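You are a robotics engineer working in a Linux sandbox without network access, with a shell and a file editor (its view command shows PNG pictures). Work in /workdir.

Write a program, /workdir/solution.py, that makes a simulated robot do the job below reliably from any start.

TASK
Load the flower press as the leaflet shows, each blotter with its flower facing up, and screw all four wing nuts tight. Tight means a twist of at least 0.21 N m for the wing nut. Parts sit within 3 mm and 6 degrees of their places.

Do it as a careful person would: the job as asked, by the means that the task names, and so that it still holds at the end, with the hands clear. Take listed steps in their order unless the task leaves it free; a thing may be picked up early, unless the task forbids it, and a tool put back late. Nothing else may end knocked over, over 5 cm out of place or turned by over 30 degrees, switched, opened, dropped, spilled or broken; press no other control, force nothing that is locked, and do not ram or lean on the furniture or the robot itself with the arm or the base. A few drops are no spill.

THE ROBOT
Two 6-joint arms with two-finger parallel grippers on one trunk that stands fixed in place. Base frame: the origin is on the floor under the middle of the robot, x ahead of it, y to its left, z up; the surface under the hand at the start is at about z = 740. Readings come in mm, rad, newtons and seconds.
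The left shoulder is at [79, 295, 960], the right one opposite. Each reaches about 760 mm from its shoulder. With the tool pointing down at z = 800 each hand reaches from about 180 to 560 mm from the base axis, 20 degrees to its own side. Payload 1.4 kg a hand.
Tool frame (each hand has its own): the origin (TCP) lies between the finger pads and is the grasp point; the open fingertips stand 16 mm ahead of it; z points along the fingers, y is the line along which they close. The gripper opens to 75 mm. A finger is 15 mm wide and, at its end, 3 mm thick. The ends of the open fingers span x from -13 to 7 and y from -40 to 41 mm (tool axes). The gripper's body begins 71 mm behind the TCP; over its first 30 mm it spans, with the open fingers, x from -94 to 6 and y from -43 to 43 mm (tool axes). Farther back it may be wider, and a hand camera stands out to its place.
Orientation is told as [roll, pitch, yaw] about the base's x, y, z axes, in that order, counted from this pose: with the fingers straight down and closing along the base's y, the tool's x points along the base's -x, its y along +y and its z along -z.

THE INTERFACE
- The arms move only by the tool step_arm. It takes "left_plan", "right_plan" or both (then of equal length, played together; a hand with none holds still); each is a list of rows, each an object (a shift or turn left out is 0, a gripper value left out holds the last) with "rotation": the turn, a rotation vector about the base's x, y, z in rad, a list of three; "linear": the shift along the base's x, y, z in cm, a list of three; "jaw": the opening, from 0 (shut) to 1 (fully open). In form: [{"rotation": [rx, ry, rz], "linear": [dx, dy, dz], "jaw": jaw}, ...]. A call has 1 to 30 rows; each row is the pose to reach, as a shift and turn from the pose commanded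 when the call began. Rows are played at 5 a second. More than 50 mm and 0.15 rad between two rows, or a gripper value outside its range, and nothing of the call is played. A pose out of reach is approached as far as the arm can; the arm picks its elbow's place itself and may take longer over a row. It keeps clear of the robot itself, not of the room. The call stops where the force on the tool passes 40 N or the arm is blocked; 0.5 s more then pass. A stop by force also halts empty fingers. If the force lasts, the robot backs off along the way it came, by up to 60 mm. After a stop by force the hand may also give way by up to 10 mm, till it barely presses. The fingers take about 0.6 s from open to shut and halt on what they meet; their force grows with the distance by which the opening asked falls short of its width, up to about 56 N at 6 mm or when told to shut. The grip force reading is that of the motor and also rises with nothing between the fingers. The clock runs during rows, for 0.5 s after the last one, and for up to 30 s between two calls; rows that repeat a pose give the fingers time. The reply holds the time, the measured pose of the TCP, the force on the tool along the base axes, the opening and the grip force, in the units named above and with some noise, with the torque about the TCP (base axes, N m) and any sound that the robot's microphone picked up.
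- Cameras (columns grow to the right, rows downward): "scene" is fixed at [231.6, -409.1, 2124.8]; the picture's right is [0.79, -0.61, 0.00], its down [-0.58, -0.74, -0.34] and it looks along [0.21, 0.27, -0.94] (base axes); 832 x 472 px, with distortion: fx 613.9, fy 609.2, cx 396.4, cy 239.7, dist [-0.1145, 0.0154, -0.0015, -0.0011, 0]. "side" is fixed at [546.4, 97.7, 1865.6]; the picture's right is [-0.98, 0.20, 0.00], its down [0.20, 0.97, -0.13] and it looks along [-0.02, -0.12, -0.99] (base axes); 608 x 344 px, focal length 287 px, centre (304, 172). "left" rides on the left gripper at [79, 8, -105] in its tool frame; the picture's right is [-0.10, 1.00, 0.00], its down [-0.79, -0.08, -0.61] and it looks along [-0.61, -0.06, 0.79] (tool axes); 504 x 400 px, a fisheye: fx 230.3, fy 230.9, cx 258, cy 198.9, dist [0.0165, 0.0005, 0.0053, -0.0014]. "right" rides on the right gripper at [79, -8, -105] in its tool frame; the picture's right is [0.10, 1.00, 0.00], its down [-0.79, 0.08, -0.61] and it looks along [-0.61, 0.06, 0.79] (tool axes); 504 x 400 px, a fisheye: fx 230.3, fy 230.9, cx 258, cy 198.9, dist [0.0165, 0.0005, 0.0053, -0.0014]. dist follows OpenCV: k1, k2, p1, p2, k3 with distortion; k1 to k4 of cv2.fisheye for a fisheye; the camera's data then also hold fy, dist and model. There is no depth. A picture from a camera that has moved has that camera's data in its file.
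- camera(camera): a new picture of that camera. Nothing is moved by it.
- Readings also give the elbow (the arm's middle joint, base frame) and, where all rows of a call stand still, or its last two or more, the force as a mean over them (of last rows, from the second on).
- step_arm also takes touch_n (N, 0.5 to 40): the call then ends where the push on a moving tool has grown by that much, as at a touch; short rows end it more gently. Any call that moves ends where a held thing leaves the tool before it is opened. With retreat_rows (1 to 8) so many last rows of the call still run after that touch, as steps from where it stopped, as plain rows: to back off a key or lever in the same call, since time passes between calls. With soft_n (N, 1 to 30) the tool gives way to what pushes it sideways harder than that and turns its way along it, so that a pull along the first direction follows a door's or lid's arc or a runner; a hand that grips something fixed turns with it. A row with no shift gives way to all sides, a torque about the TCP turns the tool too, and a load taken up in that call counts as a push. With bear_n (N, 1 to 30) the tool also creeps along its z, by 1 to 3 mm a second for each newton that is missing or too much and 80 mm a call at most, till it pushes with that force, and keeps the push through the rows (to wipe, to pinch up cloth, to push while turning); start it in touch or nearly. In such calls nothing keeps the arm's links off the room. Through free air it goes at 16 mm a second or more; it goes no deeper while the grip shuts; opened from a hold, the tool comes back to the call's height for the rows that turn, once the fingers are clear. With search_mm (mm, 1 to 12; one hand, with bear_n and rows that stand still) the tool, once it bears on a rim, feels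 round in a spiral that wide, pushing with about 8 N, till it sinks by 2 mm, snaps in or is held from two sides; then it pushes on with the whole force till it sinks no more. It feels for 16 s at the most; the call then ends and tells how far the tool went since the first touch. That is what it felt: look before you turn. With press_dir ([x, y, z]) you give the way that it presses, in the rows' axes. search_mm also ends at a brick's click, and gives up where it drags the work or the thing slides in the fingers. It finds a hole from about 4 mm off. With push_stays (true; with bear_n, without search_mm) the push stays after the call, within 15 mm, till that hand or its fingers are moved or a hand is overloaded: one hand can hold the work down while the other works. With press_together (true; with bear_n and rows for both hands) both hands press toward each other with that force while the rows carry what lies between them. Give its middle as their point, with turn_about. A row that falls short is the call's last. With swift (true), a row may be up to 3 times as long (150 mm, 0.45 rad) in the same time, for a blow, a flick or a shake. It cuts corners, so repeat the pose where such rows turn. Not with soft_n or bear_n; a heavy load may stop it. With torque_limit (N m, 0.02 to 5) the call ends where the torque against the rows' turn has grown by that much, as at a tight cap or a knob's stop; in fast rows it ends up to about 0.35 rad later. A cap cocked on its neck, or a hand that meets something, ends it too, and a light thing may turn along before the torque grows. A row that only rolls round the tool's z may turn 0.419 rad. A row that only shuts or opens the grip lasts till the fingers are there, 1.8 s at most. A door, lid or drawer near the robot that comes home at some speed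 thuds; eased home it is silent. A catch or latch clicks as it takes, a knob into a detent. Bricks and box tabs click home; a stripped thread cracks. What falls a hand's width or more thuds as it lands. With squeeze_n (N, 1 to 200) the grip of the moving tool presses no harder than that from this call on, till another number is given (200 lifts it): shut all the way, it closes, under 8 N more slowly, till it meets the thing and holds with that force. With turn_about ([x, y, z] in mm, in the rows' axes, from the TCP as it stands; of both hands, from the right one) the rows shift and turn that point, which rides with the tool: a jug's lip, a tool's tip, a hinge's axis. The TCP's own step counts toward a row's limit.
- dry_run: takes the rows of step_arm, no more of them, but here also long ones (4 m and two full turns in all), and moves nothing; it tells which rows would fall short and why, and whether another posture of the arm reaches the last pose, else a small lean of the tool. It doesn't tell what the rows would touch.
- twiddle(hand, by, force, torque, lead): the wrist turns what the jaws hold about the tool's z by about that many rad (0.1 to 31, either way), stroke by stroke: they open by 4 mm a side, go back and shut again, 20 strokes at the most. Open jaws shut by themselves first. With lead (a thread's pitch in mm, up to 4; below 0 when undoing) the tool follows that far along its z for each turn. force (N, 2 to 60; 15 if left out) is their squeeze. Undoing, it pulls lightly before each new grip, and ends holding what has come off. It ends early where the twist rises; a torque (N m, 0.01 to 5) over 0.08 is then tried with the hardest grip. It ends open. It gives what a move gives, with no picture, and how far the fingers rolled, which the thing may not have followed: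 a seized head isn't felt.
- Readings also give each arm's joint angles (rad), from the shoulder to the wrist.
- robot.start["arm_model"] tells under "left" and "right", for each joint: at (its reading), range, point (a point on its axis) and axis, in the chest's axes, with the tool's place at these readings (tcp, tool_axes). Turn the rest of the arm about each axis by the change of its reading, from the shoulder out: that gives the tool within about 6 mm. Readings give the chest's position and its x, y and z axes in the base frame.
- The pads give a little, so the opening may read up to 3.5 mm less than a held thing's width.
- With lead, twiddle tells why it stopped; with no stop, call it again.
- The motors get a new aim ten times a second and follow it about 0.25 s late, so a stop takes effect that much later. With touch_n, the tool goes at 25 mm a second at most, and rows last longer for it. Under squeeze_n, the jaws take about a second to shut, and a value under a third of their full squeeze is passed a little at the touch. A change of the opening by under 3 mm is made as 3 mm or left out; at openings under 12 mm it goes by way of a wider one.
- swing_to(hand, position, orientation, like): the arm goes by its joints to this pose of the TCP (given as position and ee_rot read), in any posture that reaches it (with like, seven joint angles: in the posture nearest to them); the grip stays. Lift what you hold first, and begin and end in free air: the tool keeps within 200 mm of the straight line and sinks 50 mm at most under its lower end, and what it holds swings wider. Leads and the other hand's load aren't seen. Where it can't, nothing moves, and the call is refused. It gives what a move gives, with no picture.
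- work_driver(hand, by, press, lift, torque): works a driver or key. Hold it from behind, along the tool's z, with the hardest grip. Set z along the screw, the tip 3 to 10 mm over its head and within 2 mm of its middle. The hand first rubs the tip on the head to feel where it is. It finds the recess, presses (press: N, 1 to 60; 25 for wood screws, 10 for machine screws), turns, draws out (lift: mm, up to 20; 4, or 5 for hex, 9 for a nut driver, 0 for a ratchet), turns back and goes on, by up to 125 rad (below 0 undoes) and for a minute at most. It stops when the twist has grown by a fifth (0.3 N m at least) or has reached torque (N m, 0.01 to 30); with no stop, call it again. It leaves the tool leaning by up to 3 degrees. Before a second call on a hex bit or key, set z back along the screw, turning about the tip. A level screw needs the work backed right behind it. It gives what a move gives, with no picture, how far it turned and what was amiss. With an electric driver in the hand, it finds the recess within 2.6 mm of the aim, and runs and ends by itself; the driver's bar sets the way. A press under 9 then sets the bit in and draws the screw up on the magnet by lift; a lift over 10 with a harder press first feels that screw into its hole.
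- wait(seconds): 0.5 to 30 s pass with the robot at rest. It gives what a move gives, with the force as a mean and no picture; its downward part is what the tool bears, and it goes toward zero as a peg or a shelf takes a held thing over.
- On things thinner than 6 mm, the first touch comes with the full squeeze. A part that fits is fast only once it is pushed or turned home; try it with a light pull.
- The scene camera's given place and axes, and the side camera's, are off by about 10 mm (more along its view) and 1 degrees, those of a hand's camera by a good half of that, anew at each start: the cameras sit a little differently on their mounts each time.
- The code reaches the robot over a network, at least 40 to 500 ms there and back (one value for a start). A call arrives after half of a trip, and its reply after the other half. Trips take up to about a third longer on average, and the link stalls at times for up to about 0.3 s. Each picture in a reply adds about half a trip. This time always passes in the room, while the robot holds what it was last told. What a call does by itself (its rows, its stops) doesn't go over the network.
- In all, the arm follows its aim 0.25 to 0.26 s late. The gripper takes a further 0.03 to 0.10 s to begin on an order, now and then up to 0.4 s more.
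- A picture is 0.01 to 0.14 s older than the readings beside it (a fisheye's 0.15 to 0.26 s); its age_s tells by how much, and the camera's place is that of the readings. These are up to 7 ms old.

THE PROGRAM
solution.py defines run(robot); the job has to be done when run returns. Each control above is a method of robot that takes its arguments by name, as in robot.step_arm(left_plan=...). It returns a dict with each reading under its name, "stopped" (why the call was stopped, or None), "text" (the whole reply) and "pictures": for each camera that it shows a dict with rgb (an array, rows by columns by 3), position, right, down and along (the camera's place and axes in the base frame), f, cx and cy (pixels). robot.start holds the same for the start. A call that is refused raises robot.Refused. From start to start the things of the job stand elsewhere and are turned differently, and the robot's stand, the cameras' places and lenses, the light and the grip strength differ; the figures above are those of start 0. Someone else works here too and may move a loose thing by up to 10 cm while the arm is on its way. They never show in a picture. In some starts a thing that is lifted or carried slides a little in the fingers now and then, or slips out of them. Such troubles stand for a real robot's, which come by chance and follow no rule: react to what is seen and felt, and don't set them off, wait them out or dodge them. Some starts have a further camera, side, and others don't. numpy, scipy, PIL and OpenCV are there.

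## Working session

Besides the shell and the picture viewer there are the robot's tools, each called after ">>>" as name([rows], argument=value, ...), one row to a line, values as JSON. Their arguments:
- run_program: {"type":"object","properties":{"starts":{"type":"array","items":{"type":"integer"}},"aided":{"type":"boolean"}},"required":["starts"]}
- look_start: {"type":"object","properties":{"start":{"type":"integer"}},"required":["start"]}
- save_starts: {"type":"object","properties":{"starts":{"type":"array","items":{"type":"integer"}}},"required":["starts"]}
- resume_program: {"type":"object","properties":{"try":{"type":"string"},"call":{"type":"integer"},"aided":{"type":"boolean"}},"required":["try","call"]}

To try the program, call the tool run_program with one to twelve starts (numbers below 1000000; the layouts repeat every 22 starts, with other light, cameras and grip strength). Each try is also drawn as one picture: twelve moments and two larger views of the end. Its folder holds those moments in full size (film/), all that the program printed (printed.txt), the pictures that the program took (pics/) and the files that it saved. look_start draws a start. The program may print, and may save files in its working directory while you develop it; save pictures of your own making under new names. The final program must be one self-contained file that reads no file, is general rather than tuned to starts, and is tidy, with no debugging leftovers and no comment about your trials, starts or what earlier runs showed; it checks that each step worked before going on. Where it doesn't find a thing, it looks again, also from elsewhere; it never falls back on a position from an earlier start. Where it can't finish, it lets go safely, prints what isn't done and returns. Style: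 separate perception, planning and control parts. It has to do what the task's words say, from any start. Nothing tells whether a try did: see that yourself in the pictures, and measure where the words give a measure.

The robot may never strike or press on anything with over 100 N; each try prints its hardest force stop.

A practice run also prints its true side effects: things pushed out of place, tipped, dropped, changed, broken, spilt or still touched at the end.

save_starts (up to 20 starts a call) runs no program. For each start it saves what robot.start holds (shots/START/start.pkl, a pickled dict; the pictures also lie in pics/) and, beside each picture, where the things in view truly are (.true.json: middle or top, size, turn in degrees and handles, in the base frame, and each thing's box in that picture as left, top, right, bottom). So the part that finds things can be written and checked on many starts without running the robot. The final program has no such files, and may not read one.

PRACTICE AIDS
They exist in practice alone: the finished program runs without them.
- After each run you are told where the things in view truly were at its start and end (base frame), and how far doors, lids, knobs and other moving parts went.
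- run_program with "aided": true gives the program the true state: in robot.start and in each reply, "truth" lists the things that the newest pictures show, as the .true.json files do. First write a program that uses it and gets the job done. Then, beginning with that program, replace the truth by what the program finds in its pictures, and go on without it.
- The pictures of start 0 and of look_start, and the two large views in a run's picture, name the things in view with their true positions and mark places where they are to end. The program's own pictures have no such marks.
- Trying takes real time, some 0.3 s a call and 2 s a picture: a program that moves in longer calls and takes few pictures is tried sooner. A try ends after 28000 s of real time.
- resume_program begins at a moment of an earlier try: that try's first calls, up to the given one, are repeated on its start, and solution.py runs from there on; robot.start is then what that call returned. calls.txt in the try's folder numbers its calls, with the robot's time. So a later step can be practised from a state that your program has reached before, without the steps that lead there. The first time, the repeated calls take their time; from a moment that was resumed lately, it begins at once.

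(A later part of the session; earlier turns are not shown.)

View /workdir/v/a.png

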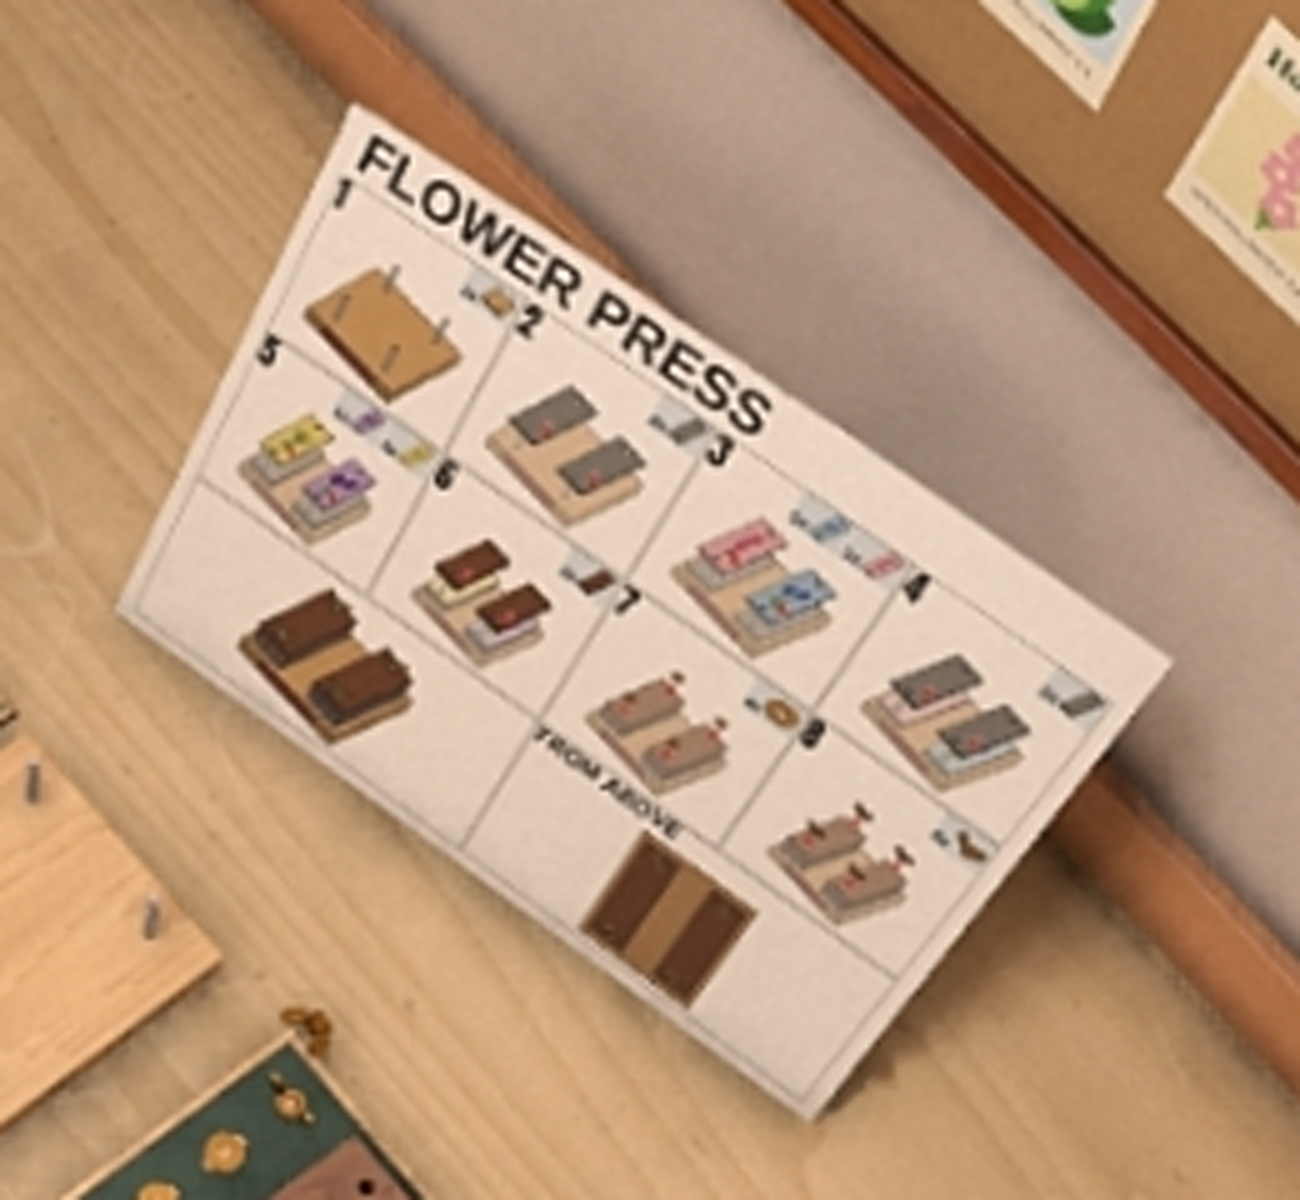

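View /workdir/v/b.png

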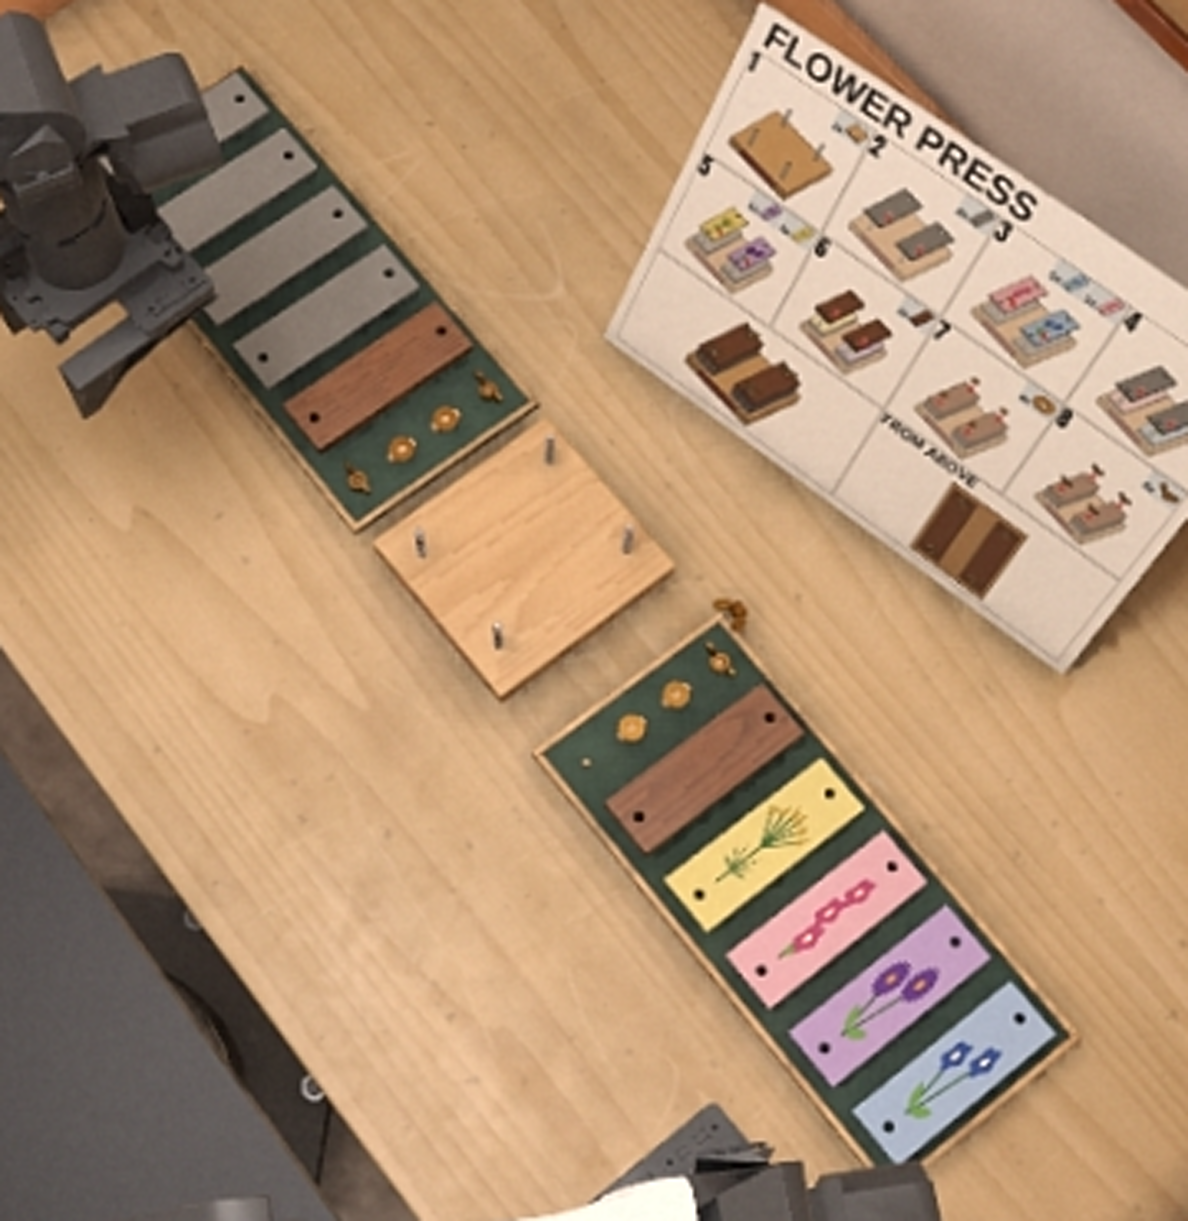

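```bash
cd /workdir; cat > common.py <<'E'
import json,pickle,numpy as np,cv2
def load(i): return pickle.load(open(f'/workdir/shots/{i}/start.pkl','rb'))
def truth(i):
    th={}
    for c in ['scene','side','left','right']:
        try: t=json.load(open(f'/workdir/shots/{i}/pics/000_{c}.true.json'))['things']
        except: continue
        for x in t: th[(x['name'],tuple(x['centre']))]=x
    return list(th.values())
def project(cam,P):
    P=np.asarray(P,float); d=P-np.array(cam['position'])
    x=d@np.array(cam['right']); y=d@np.array(cam['down']); z=d@np.array(cam['along'])
    fy=cam.get('fy',cam['f'])
    m=cam.get('model')
    if m=='fisheye':
        r=np.hypot(x,y); th=np.arctan2(r,z); k=cam['dist']; t2=th*th
        td=th*(1+t2*(k[0]+t2*(k[1]+t2*(k[2]+t2*k[3])))); s=td/np.maximum(r,1e-9)
        u,v=x*s,y*s
    else:
        u,v=x/z,y/z
        if m=='radial':
            k1,k2,p1,p2,k3=cam['dist']; r2=u*u+v*v; g=1+r2*(k1+r2*(k2+r2*k3))
            u,v=u*g+2*p1*u*v+p2*(r2+2*u*u), v*g+p1*(r2+2*v*v)+2*p2*u*v
    return np.stack([cam['cx']+cam['f']*u,cam['cy']+fy*v],-1)
def ortho(cam,z,x0,x1,y0,y1,s):
    xs=np.arange(x1,x0,-1/s); ys=np.arange(y1,y0,-1/s)
    X,Y=np.meshgrid(xs,ys,indexing='ij')
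    uv=project(cam,np.stack([X,Y,np.full_like(X,z)],-1)).astype(np.float32)
    return cv2.remap(np.ascontiguousarray(cam['rgb'][...,::-1]),uv[...,0],uv[...,1],cv2.INTER_CUBIC)
E
python3 - <<'E'
from common import *
for g in range(4):
    ims=[]
    for i in range(g*6,g*6+6):
        s=load(i); im=ortho(s['pictures']['scene'],755,300,850,-650,650,0.75)
        cv2.putText(im,str(i),(5,25),0,1,(0,0,255),2); ims.append(im)
    cv2.imwrite(f'v/g{g}.png',np.vstack([np.hstack(ims[k:k+2]) for k in (0,2,4)]))
E
```

```text
(no output)
```

View /workdir/v/g0.png

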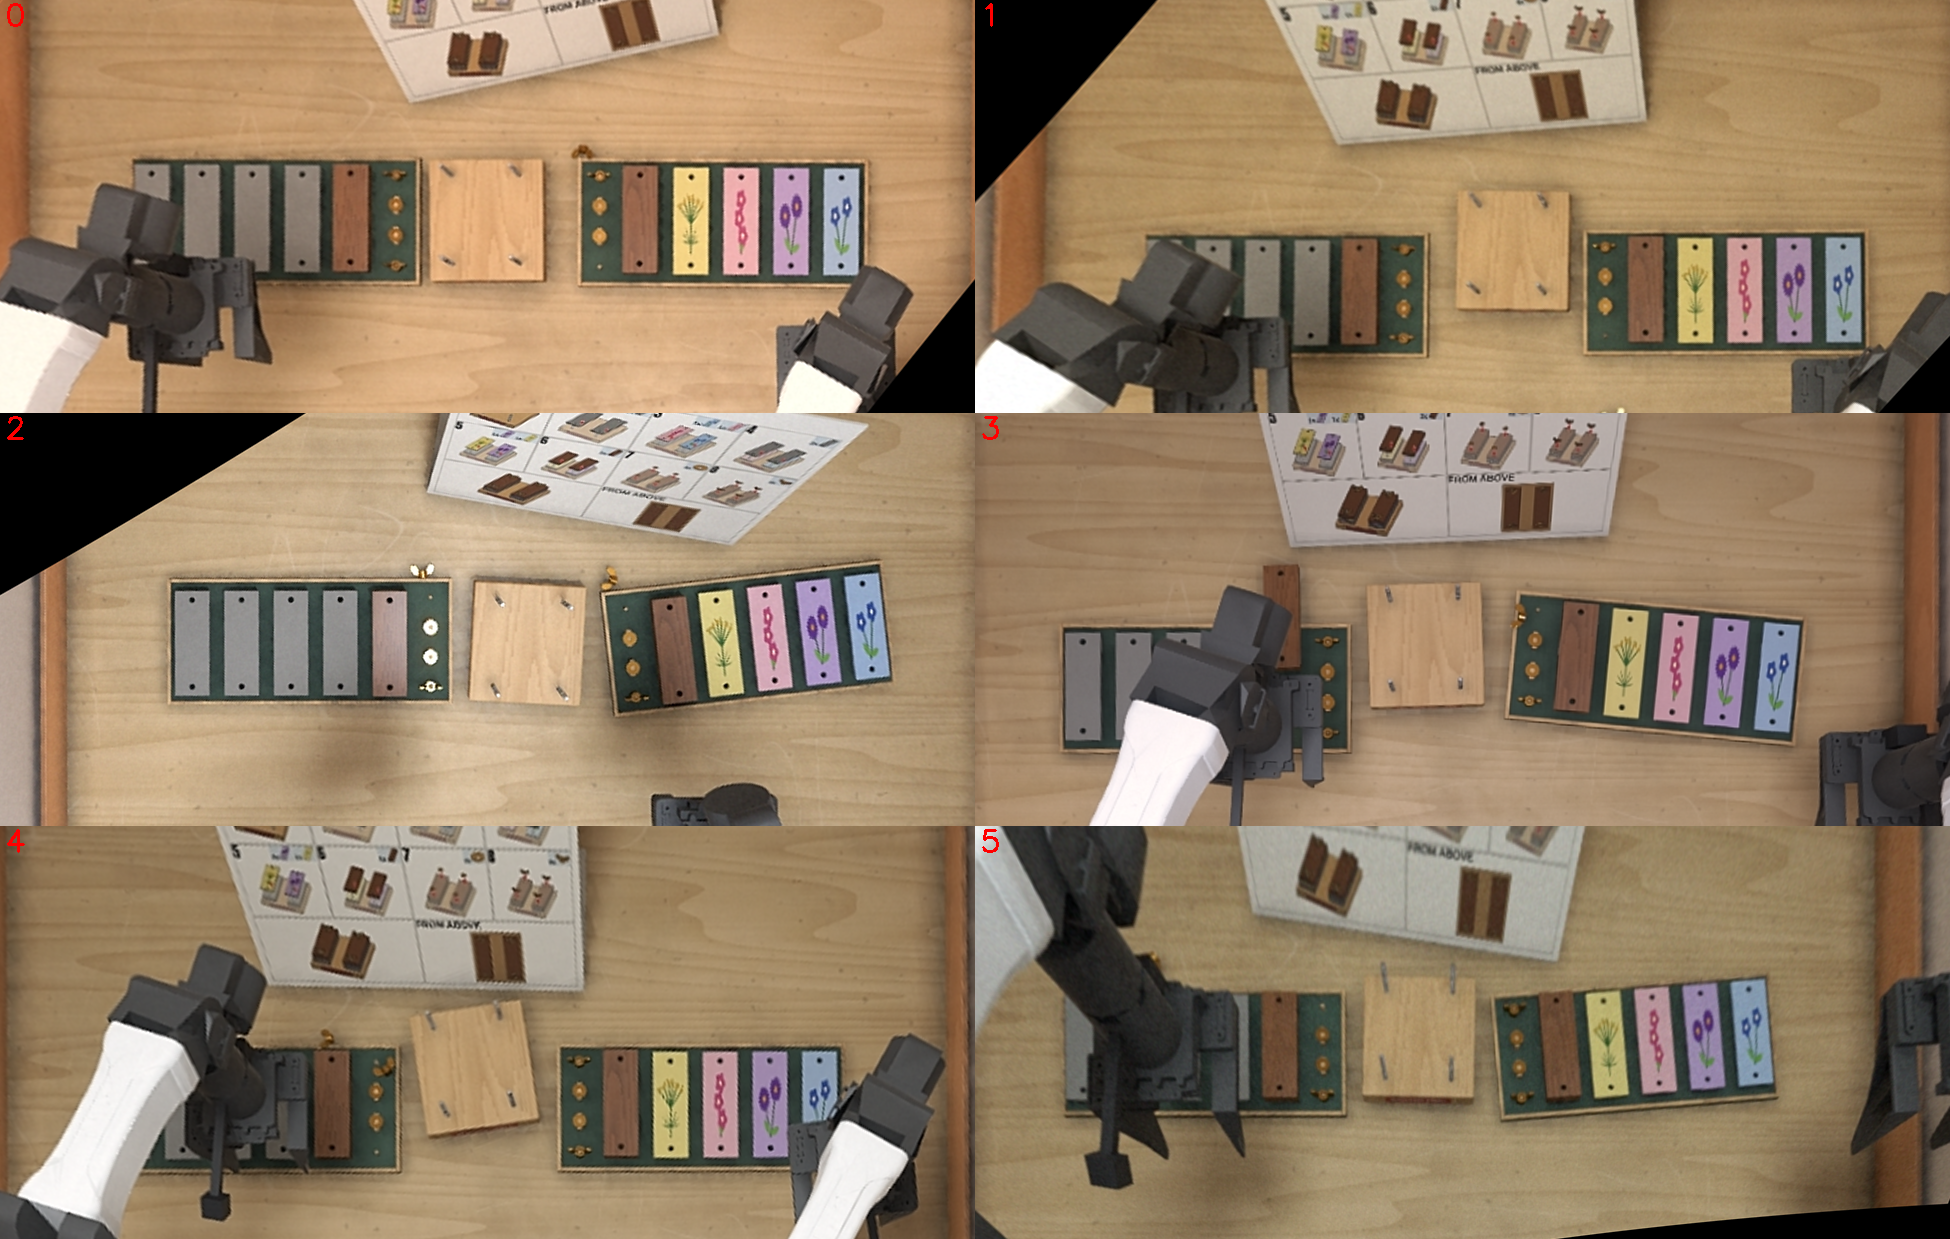

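View /workdir/v/g1.png

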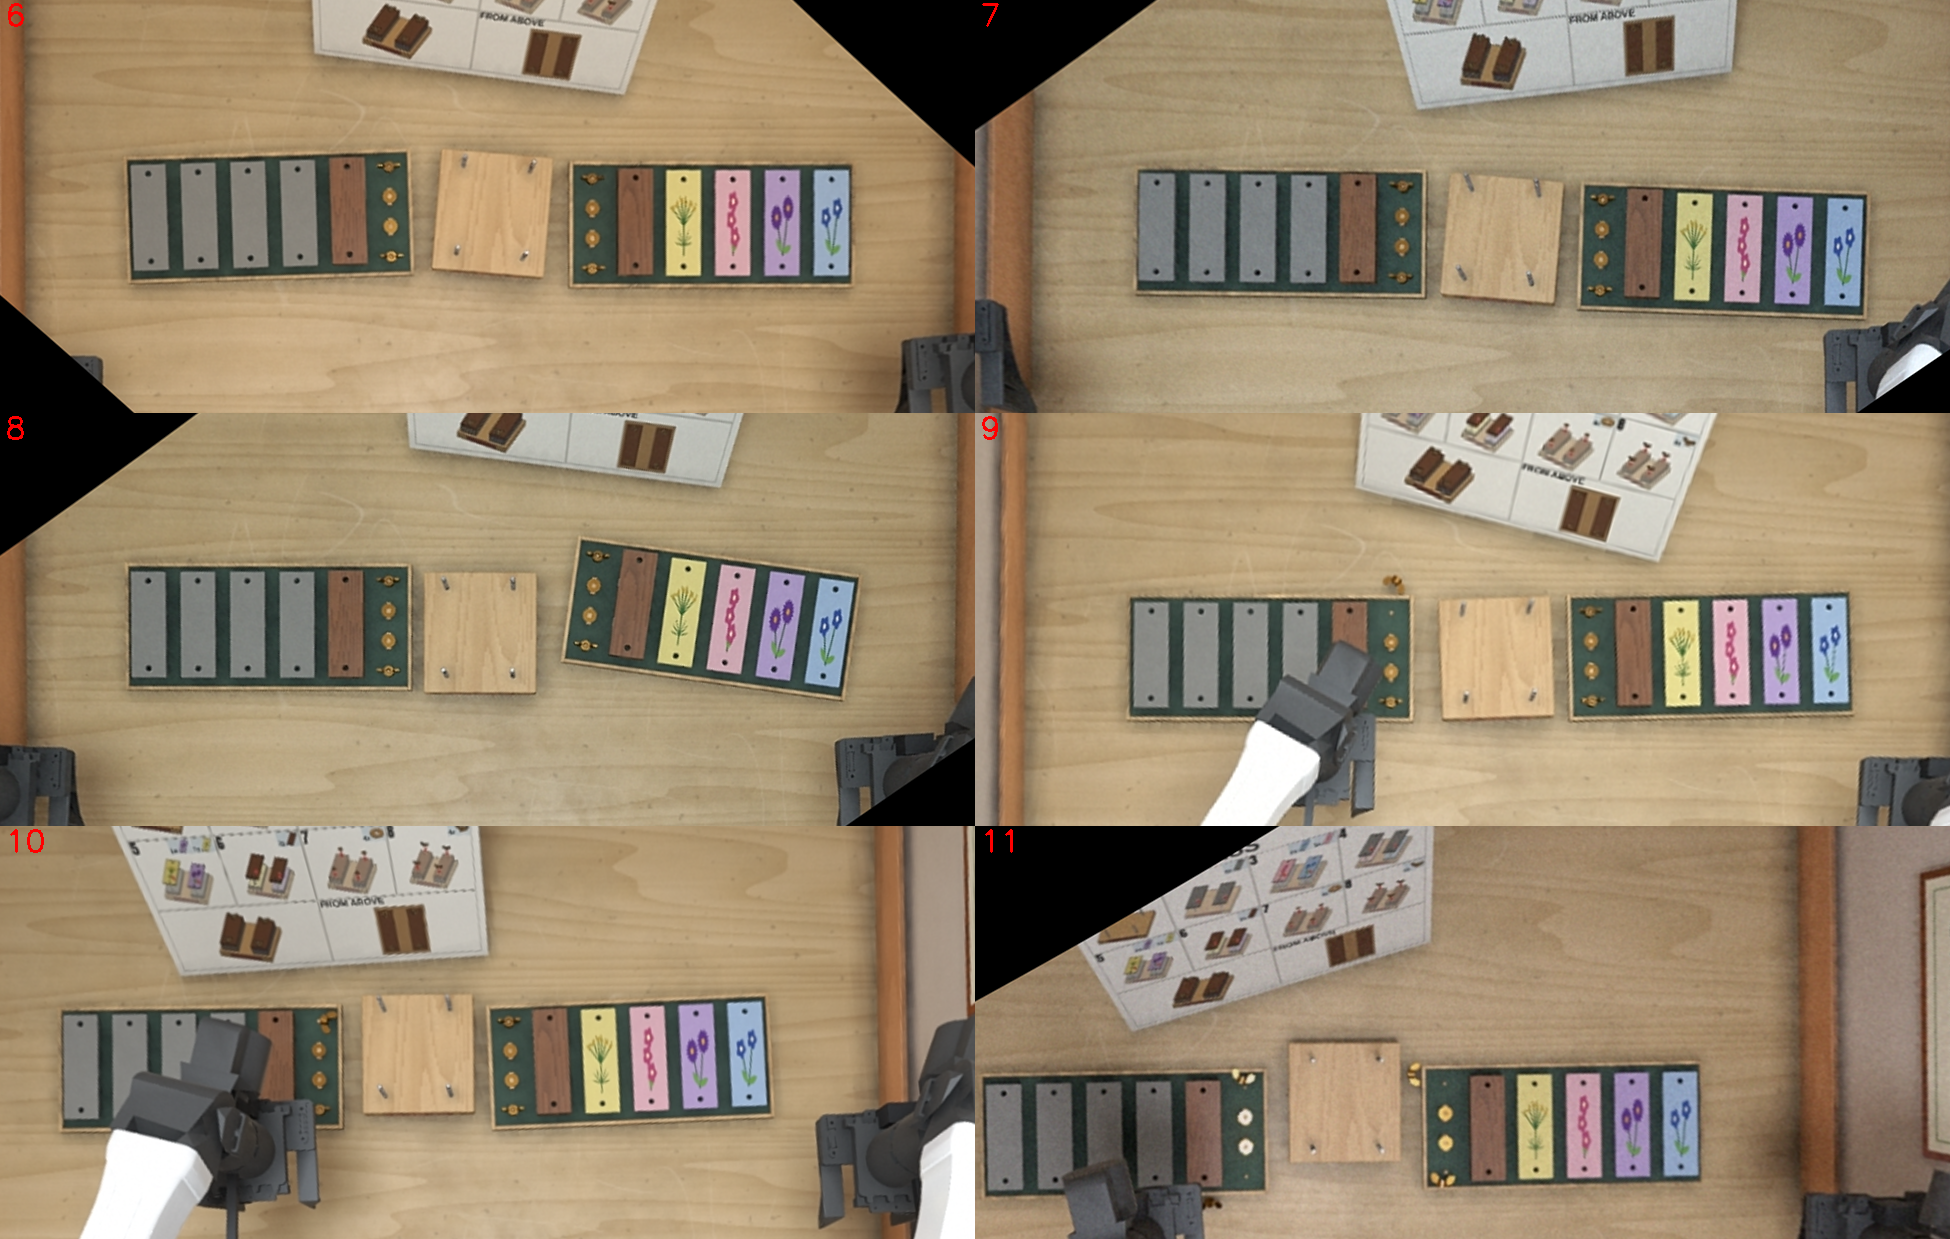

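View /workdir/v/g2.png

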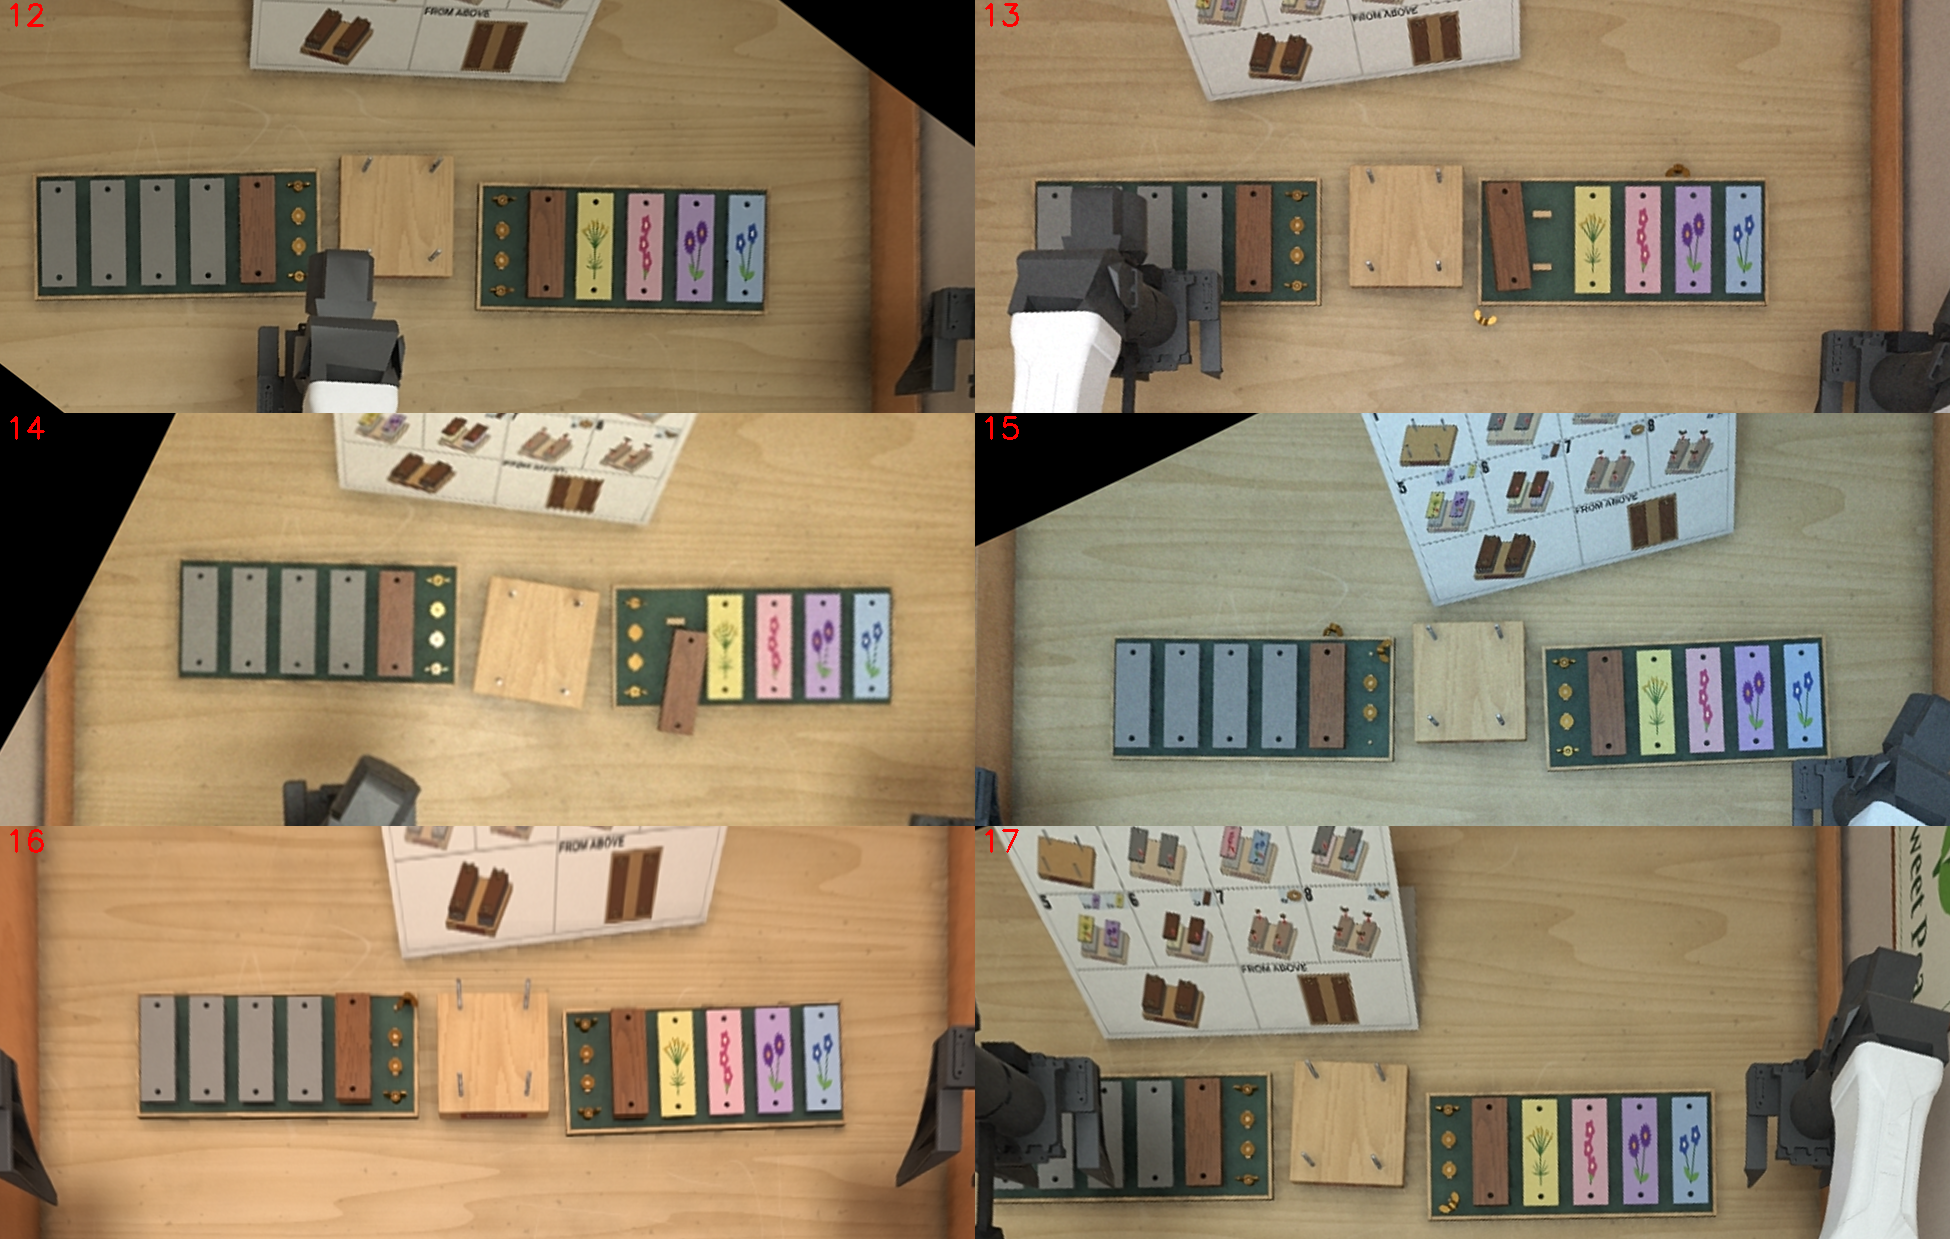

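View /workdir/v/g3.png

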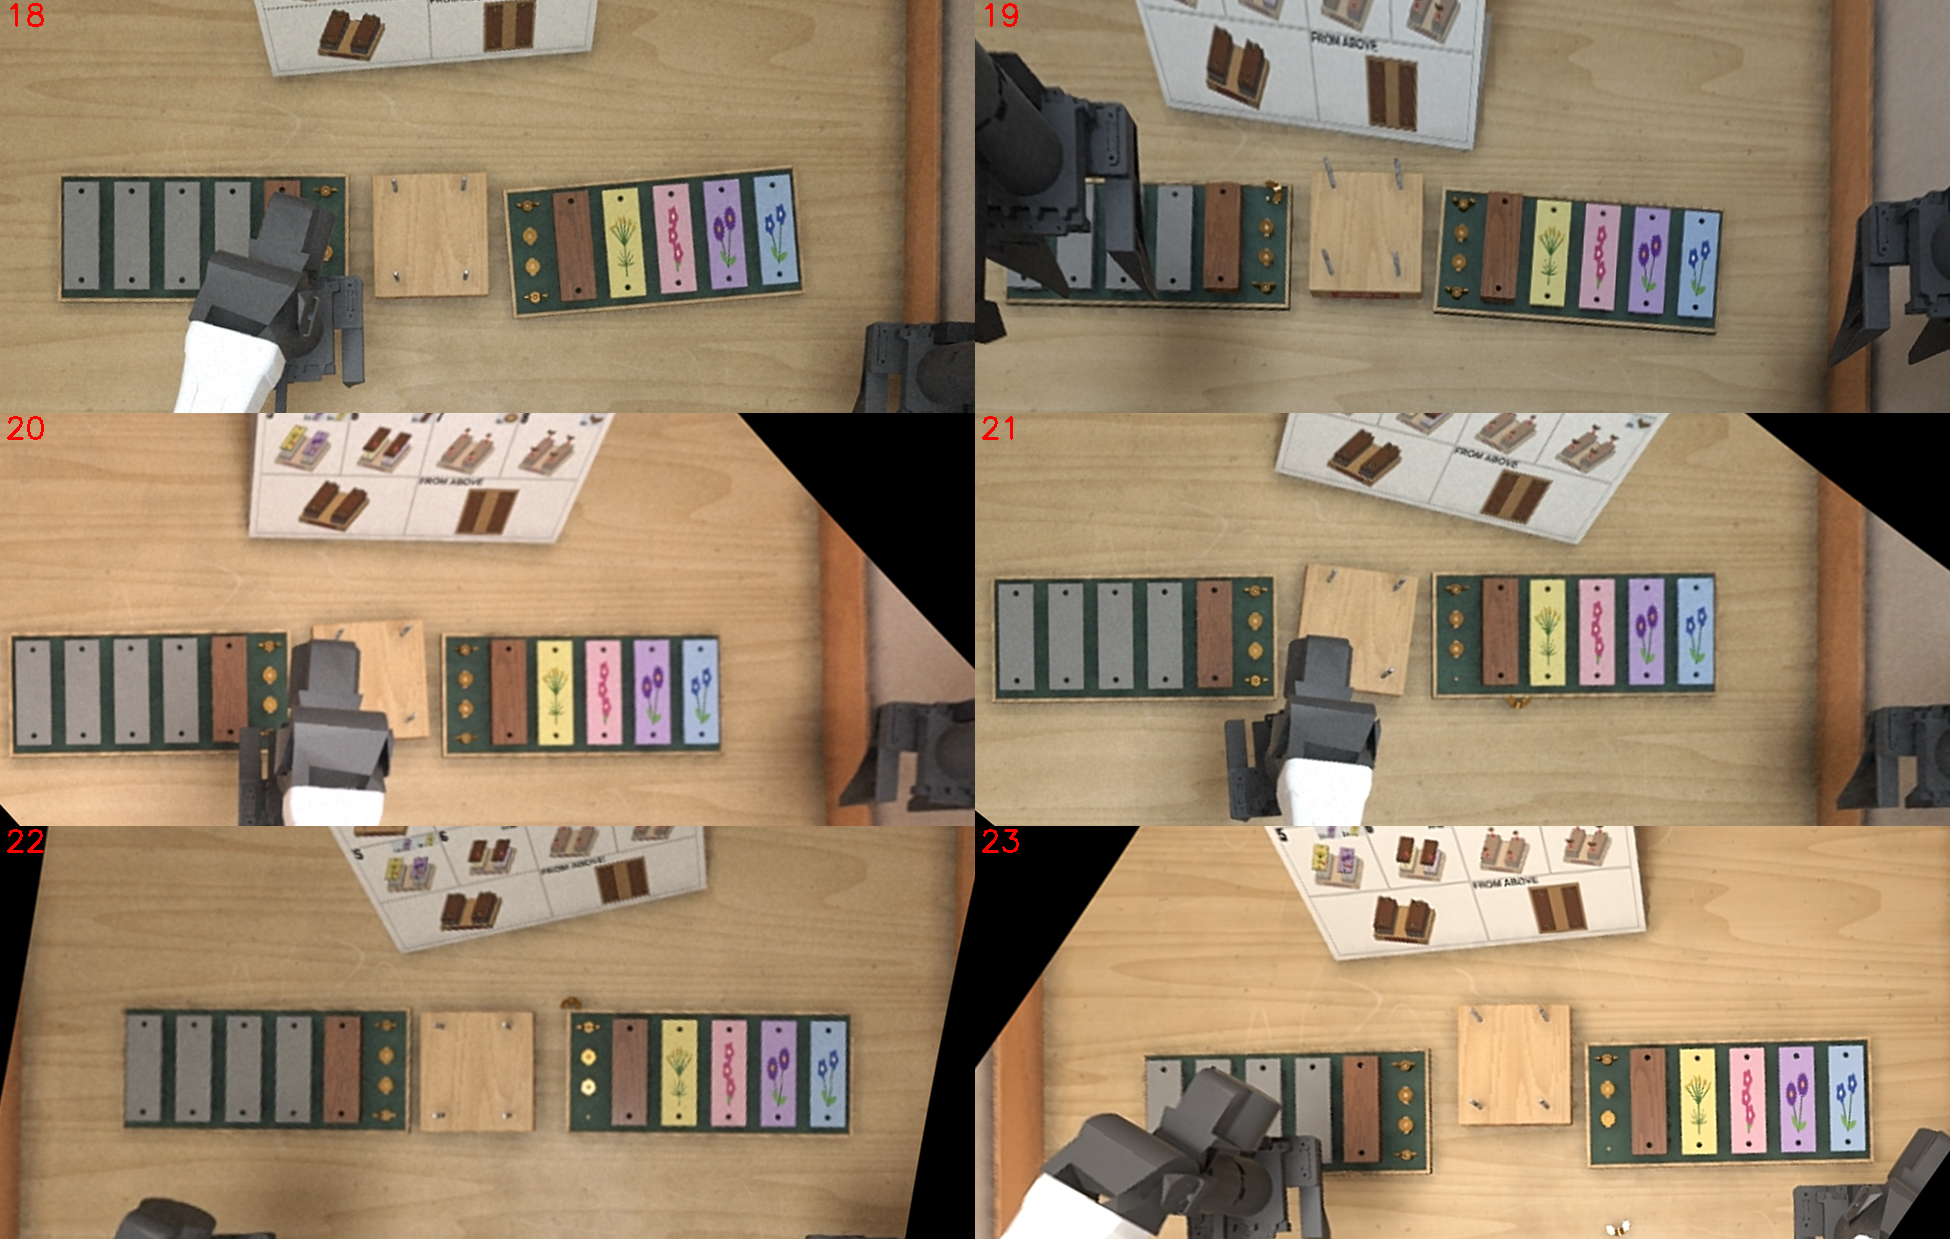

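```bash
cd /workdir; cat > kin.py <<'E'
import numpy as np
from scipy.spatial.transform import Rotation as Rot
def rv(v): return Rot.from_rotvec(v).as_matrix()
class Arm:
    def __init__(s,m,chest):
        s.at=np.array(m['at']); s.rng=np.array(m['range']); s.pt=np.array(m['point'])+chest; s.ax=np.array(m['axis'])
        s.tcp=np.array(m['tcp'])+chest; s.R=np.array(m['tool_axes']).T
    def fk(s,q,jac=False):
        R=np.eye(3); t=np.zeros(3); P=[];A=[]
        for i in range(7):
            if i==2: continue
            P.append(R@s.pt[i]+t); A.append(R@s.ax[i])
            r=rv(s.ax[i]/np.linalg.norm(s.ax[i])*(q[i]-s.at[i])); t=R@(s.pt[i]-r@s.pt[i])+t; R=R@r
        p=R@s.tcp+t; Rt=R@s.R
        if jac:
            P=np.array(P);A=np.array(A)
            return p,Rt,np.vstack([np.cross(A,p-P).T,A.T]),P
        return p,Rt
    def ik(s,p,R,q=None):
        q=np.array(s.at if q is None else q,float); idx=[0,1,3,4,5,6]
        for it in range(80):
            p0,R0,J,_=s.fk(q,True)
            e=np.r_[p-p0,Rot.from_matrix(R@R0.T).as_rotvec()*200]; J[3:]*=200
            if np.linalg.norm(e)<0.05: break
            d=np.linalg.solve(J.T@J+25*np.eye(6),J.T@e); d*=min(1,0.3/np.abs(d).max())
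            q[idx]+=d; q=np.clip(q,s.rng[:,0],s.rng[:,1])
        return q,np.linalg.norm(e)
E
python3 - <<'E'
from common import *
from kin import *
s=load(0); A=Arm(s['arm_model']['left'],np.array([0,0,960.]))
D=np.diag([-1,1,-1.])
for z in (770,820,900):
  for tilt in (0,10,20,30,45,60):
    best=None
    for r in range(200,800,10):
        q,e=A.ik(np.array([60+r,300,z]),rv([0,-np.radians(tilt),0])@D)
        if e<0.5: best=(r,q.round(2))
    print(z,tilt,best)
for i in range(0,40,6): 
    s=load(i); m=s['arm_model']['left']; print(m['point'][0],m['range'], s['pictures']['left']['f'],s['pictures']['left']['cx'],s['pictures']['left']['dist'],s['pictures']['left']['rgb'].shape)
E
python3 - <<'E'
import sys; sys.path.insert(0,'/workdir')
from common import *
for i in range(22):
    T=truth(i)
    print(i,[(t['name'][:9],t['centre'],t['yaw'],t['tilt'],t['foot_top_z']) for t in T if t['name']=='wing nut' or t['tilt']>0])
E
```

```text
770 0 (490, array([0.  , 1.47, 0.  , 0.24, 1.43, 1.57, 0.  ]))
770 10 (530, array([0.  , 1.38, 0.  , 0.41, 1.18, 1.57, 0.  ]))
770 20 (570, array([0.  , 1.34, 0.  , 0.51, 0.94, 1.57, 0.  ]))
770 30 (610, array([0.  , 1.33, 0.  , 0.56, 0.72, 1.57, 0.  ]))
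770 45 (670, array([0.  , 1.41, 0.  , 0.52, 0.43, 1.57, 0.  ]))
770 60 (720, array([0.  , 1.56, 0.  , 0.39, 0.15, 1.57, 0.  ]))
820 0 (480, array([0.  , 1.28, 0.  , 0.43, 1.43, 1.57, 0.  ]))
820 10 (520, array([0.  , 1.25, 0.  , 0.49, 1.23, 1.57, 0.  ]))
820 20 (560, array([0.  , 1.21, 0.  , 0.57, 1.01, 1.57, 0.  ]))
820 30 (610, array([0.  , 1.36, 0.  , 0.32, 0.94, 1.57, 0.  ]))
820 45 (670, array([0.  , 1.38, 0.  , 0.39, 0.59, 1.57, 0.  ]))
820 60 (720, array([0.  , 1.45, 0.  , 0.42, 0.23, 1.57, 0.  ]))
900 0 (450, array([0.  , 1.02, 0.  , 0.62, 1.5 , 1.57, 0.  ]))
900 10 (500, array([0.  , 1.16, 0.  , 0.34, 1.47, 1.57, 0.  ]))
900 20 (540, array([0.  , 1.09, 0.  , 0.49, 1.21, 1.57, 0.  ]))
900 30 (590, array([0.  , 1.24, 0.  , 0.24, 1.14, 1.57, 0.  ]))
900 45 (650, array([0.  , 1.15, 0.  , 0.53, 0.68, 1.57, 0.  ]))
900 60 (710, array([0.  , 1.28, 0.  , 0.45, 0.37, 1.57, 0.  ]))
[60.0, 300.0, -40.9] [[-2.58309, 3.01942], [-1.53589, 2.05949], [0.0, 0.0], [0.03491, 3.05433], [-1.53589, 1.53589], [0.03491, 3.10669], [-2.05949, 2.05949]] 230.3 258.0 [ 0.0165  0.0005  0.0053 -0.0014] (400, 504, 3)
[60.0, 300.0, -40.9] [[-2.58309, 3.01942], [-1.53589, 2.05949], [0.0, 0.0], [0.03491, 3.05433], [-1.53589, 1.53589], [0.03491, 3.10669], [-2.05949, 2.05949]] 230.3 258.0 [ 0.0165  0.0005  0.0053 -0.0014] (400, 504, 3)
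[60.0, 300.0, -40.9] [[-2.58309, 3.01942], [-1.53589, 2.05949], [0.0, 0.0], [0.03491, 3.05433], [-1.53589, 1.53589], [0.03491, 3.10669], [-2.05949, 2.05949]] 230.3 258.0 [ 0.0165  0.0005  0.0053 -0.0014] (400, 504, 3)
[60.0, 300.0, -40.9] [[-2.58309, 3.01942], [-1.53589, 2.05949], [0.0, 0.0], [0.03491, 3.05433], [-1.53589, 1.53589], [0.03491, 3.10669], [-2.05949, 2.05949]] 230.3 258.0 [ 0.0165  0.0005  0.0053 -0.0014] (400, 504, 3)
[60.0, 300.0, -40.9] [[-2.58309, 3.01942], [-1.53589, 2.05949], [0.0, 0.0], [0.03491, 3.05433], [-1.53589, 1.53589], [0.03491, 3.10669], [-2.05949, 2.05949]] 230.3 258.0 [ 0.0165  0.0005  0.0053 -0.0014] (400, 504, 3)
[60.0, 300.0, -40.9] [[-2.58309, 3.01942], [-1.53589, 2.05949], [0.0, 0.0], [0.03491, 3.05433], [-1.53589, 1.53589], [0.03491, 3.10669], [-2.05949, 2.05949]] 230.3 258.0 [ 0.0165  0.0005  0.0053 -0.0014] (400, 504, 3)
[60.0, 300.0, -40.9] [[-2.58309, 3.01942], [-1.53589, 2.05949], [0.0, 0.0], [0.03491, 3.05433], [-1.53589, 1.53589], [0.03491, 3.10669], [-2.05949, 2.05949]] 230.3 258.0 [ 0.0165  0.0005  0.0053 -0.0014] (400, 504, 3)
0 [('wing nut', [478.0, 124.0, 753.0], -90.0, 0, [745.0, 761.0])]
1 [('wing nut', [428.0, 74.0, 753.0], -90.0, 0, [745.0, 761.0])]
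2 [('wing nut', [478.0, 74.0, 753.0], -90.0, 0, [745.0, 761.0])]
3 [('press boa', [579.0, 234.0, 754.0], 92.0, 7, [740.0, 769.0]), ('wing nut', [428.0, 174.0, 753.0], -90.0, 0, [745.0, 761.0])]
4 [('wing nut', [540.0, 113.0, 751.0], 127.0, 90, [745.0, 758.0])]
5 [('wing nut', [478.0, 174.0, 753.0], -90.0, 0, [745.0, 761.0])]
6 [('wing nut', [494.0, 124.0, 753.0], -88.0, 0, [745.0, 761.0])]
7 [('wing nut', [478.0, 74.0, 753.0], -90.0, 0, [745.0, 761.0])]
8 [('wing nut', [478.0, 124.0, 753.0], -90.0, 0, [745.0, 761.0])]
9 [('wing nut', [478.0, 74.0, 753.0], -90.0, 0, [745.0, 761.0])]
10 [('wing nut', [478.0, 224.0, 753.0], -90.0, 0, [745.0, 761.0])]
11 [('wing nut', [340.0, 324.0, 746.0], -85.0, 122, [736.0, 755.0])]
12 [('wing nut', [478.0, 274.0, 753.0], -90.0, 0, [745.0, 761.0])]
13 [('press boa', [541.0, -54.0, 759.0], -83.0, 16, [745.0, 773.0]), ('wing nut', [478.0, 224.0, 753.0], -90.0, 0, [745.0, 761.0]), ('wing nut', [598.0, 224.0, 753.0], -90.0, 0, [745.0, 761.0]), ('wing nut', [435.0, -23.0, 746.0], 68.0, 90, [740.0, 753.0])]
14 [('press boa', [468.0, -259.0, 758.0], -96.0, 5, [746.0, 771.0]), ('wing nut', [478.0, 74.0, 753.0], -90.0, 0, [745.0, 761.0]), ('wing nut', [598.0, 74.0, 753.0], -90.0, 0, [745.0, 761.0])]
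15 [('wing nut', [552.0, 107.0, 751.0], -9.0, 90, [745.0, 758.0])]
16 [('wing nut', [478.0, 124.0, 753.0], -90.0, 0, [745.0, 761.0])]
17 [('wing nut', [378.0, 274.0, 753.0], -90.0, 0, [745.0, 761.0])]
18 [('wing nut', [464.0, 208.0, 751.0], -100.0, 90, [745.0, 758.0])]
19 [('wing nut', [478.0, 274.0, 753.0], -90.0, 0, [745.0, 761.0])]
20 [('wing nut', [428.0, 274.0, 753.0], -90.0, 0, [745.0, 761.0])]
21 [('wing nut', [478.0, 274.0, 753.0], -90.0, 0, [745.0, 761.0])]
```

>>> look_start(start=11)

```text
clock: 0.0
left_position: [326.9, 367.6, 962.8]
left_ee_rot: [-0.007, 0.002, -0.007]
left_force: [-0.3, -0.2, -0.4]
left_torque: [0.0, 0.0, -0.01]
left_width: 75.0
left_grasp_force: 0.0
left_joint angles: [-0.216, 0.178, 0.0, 1.698, 1.267, 1.564, -0.223]
left_elbow: [124.9, 313.9, 1219.9]
right_position: [308.4, -378.0, 960.1]
right_ee_rot: [-0.012, 0.0, -0.003]
right_force: [-0.8, -0.1, -0.4]
right_torque: [-0.02, -0.03, -0.01]
right_width: 75.0
right_grasp_force: 0.2
right_joint angles: [-0.255, 0.117, 0.0, 1.78, 1.241, 1.581, -0.251]
right_elbow: [108.8, -313.0, 1222.1]
chest position: [0.2, 0.0, 960.0]
chest axes: [[1.0, 0.0, 0.0], [0.0, 1.0, 0.0], [0.0, 0.0, 1.0]]
pictures: runs/003_start11/pics/000_scene.png, runs/003_start11/pics/000_right.png, runs/003_start11/pics/000_left.png, runs/003_start11/pics/000_side.png
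```

```bash
cd /workdir; cat > solution.py <<'E'
import numpy as np, os, pickle, time, sys
from scipy.spatial.transform import Rotation as Rot
def run(robot):
    print(os.getcwd(), os.listdir('.'), os.path.exists('/workdir/kin.py'), sys.version)
    print([a for a in dir(robot) if not a.startswith('_')])
    print(robot.start.keys())
    log=[]
    def show(r):
        print(r['text']); print(list(r.keys()), list(r.get('pictures',{}))); print('---'); log.append(r)
    def rows(d,rot,n,jaw=None):
        out=[]
        for i in range(1,n+1):
            r={'linear':[float(x)*i/n/10 for x in d],'rotation':[float(x)*i/n for x in rot]}
            if jaw is not None: r['jaw']=jaw
            out.append(r)
        return out
    t=time.time()
    p=np.array(robot.start['left_position'])
    show(robot.dry_run(left_plan=rows(np.array([595,46,810])-p,[0,0,0],5)))
    show(robot.step_arm(left_plan=rows(np.array([520,179,850])-p,[0,-0.2,0],10)))
    print(time.time()-t)
    show(robot.camera(camera='left'))
    print(time.time()-t)
    show(robot.step_arm(left_plan=rows([0,-55,-40],[0,0,0],6,0.4)))
    show(robot.camera(camera='left'))
    show(robot.step_arm(left_plan=rows([0,-110,60],[0,-0.3,0],8,0.0)))
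    show(robot.camera(camera='left'))
    show(robot.step_arm(left_plan=rows([50,0,40],[0,-0.9,0],10,1.0)))
    show(robot.camera(camera='left'))
    show(robot.wait(seconds=1))
    pickle.dump(log,open('log.pkl','wb'))
E
```

```text
(no output)
```

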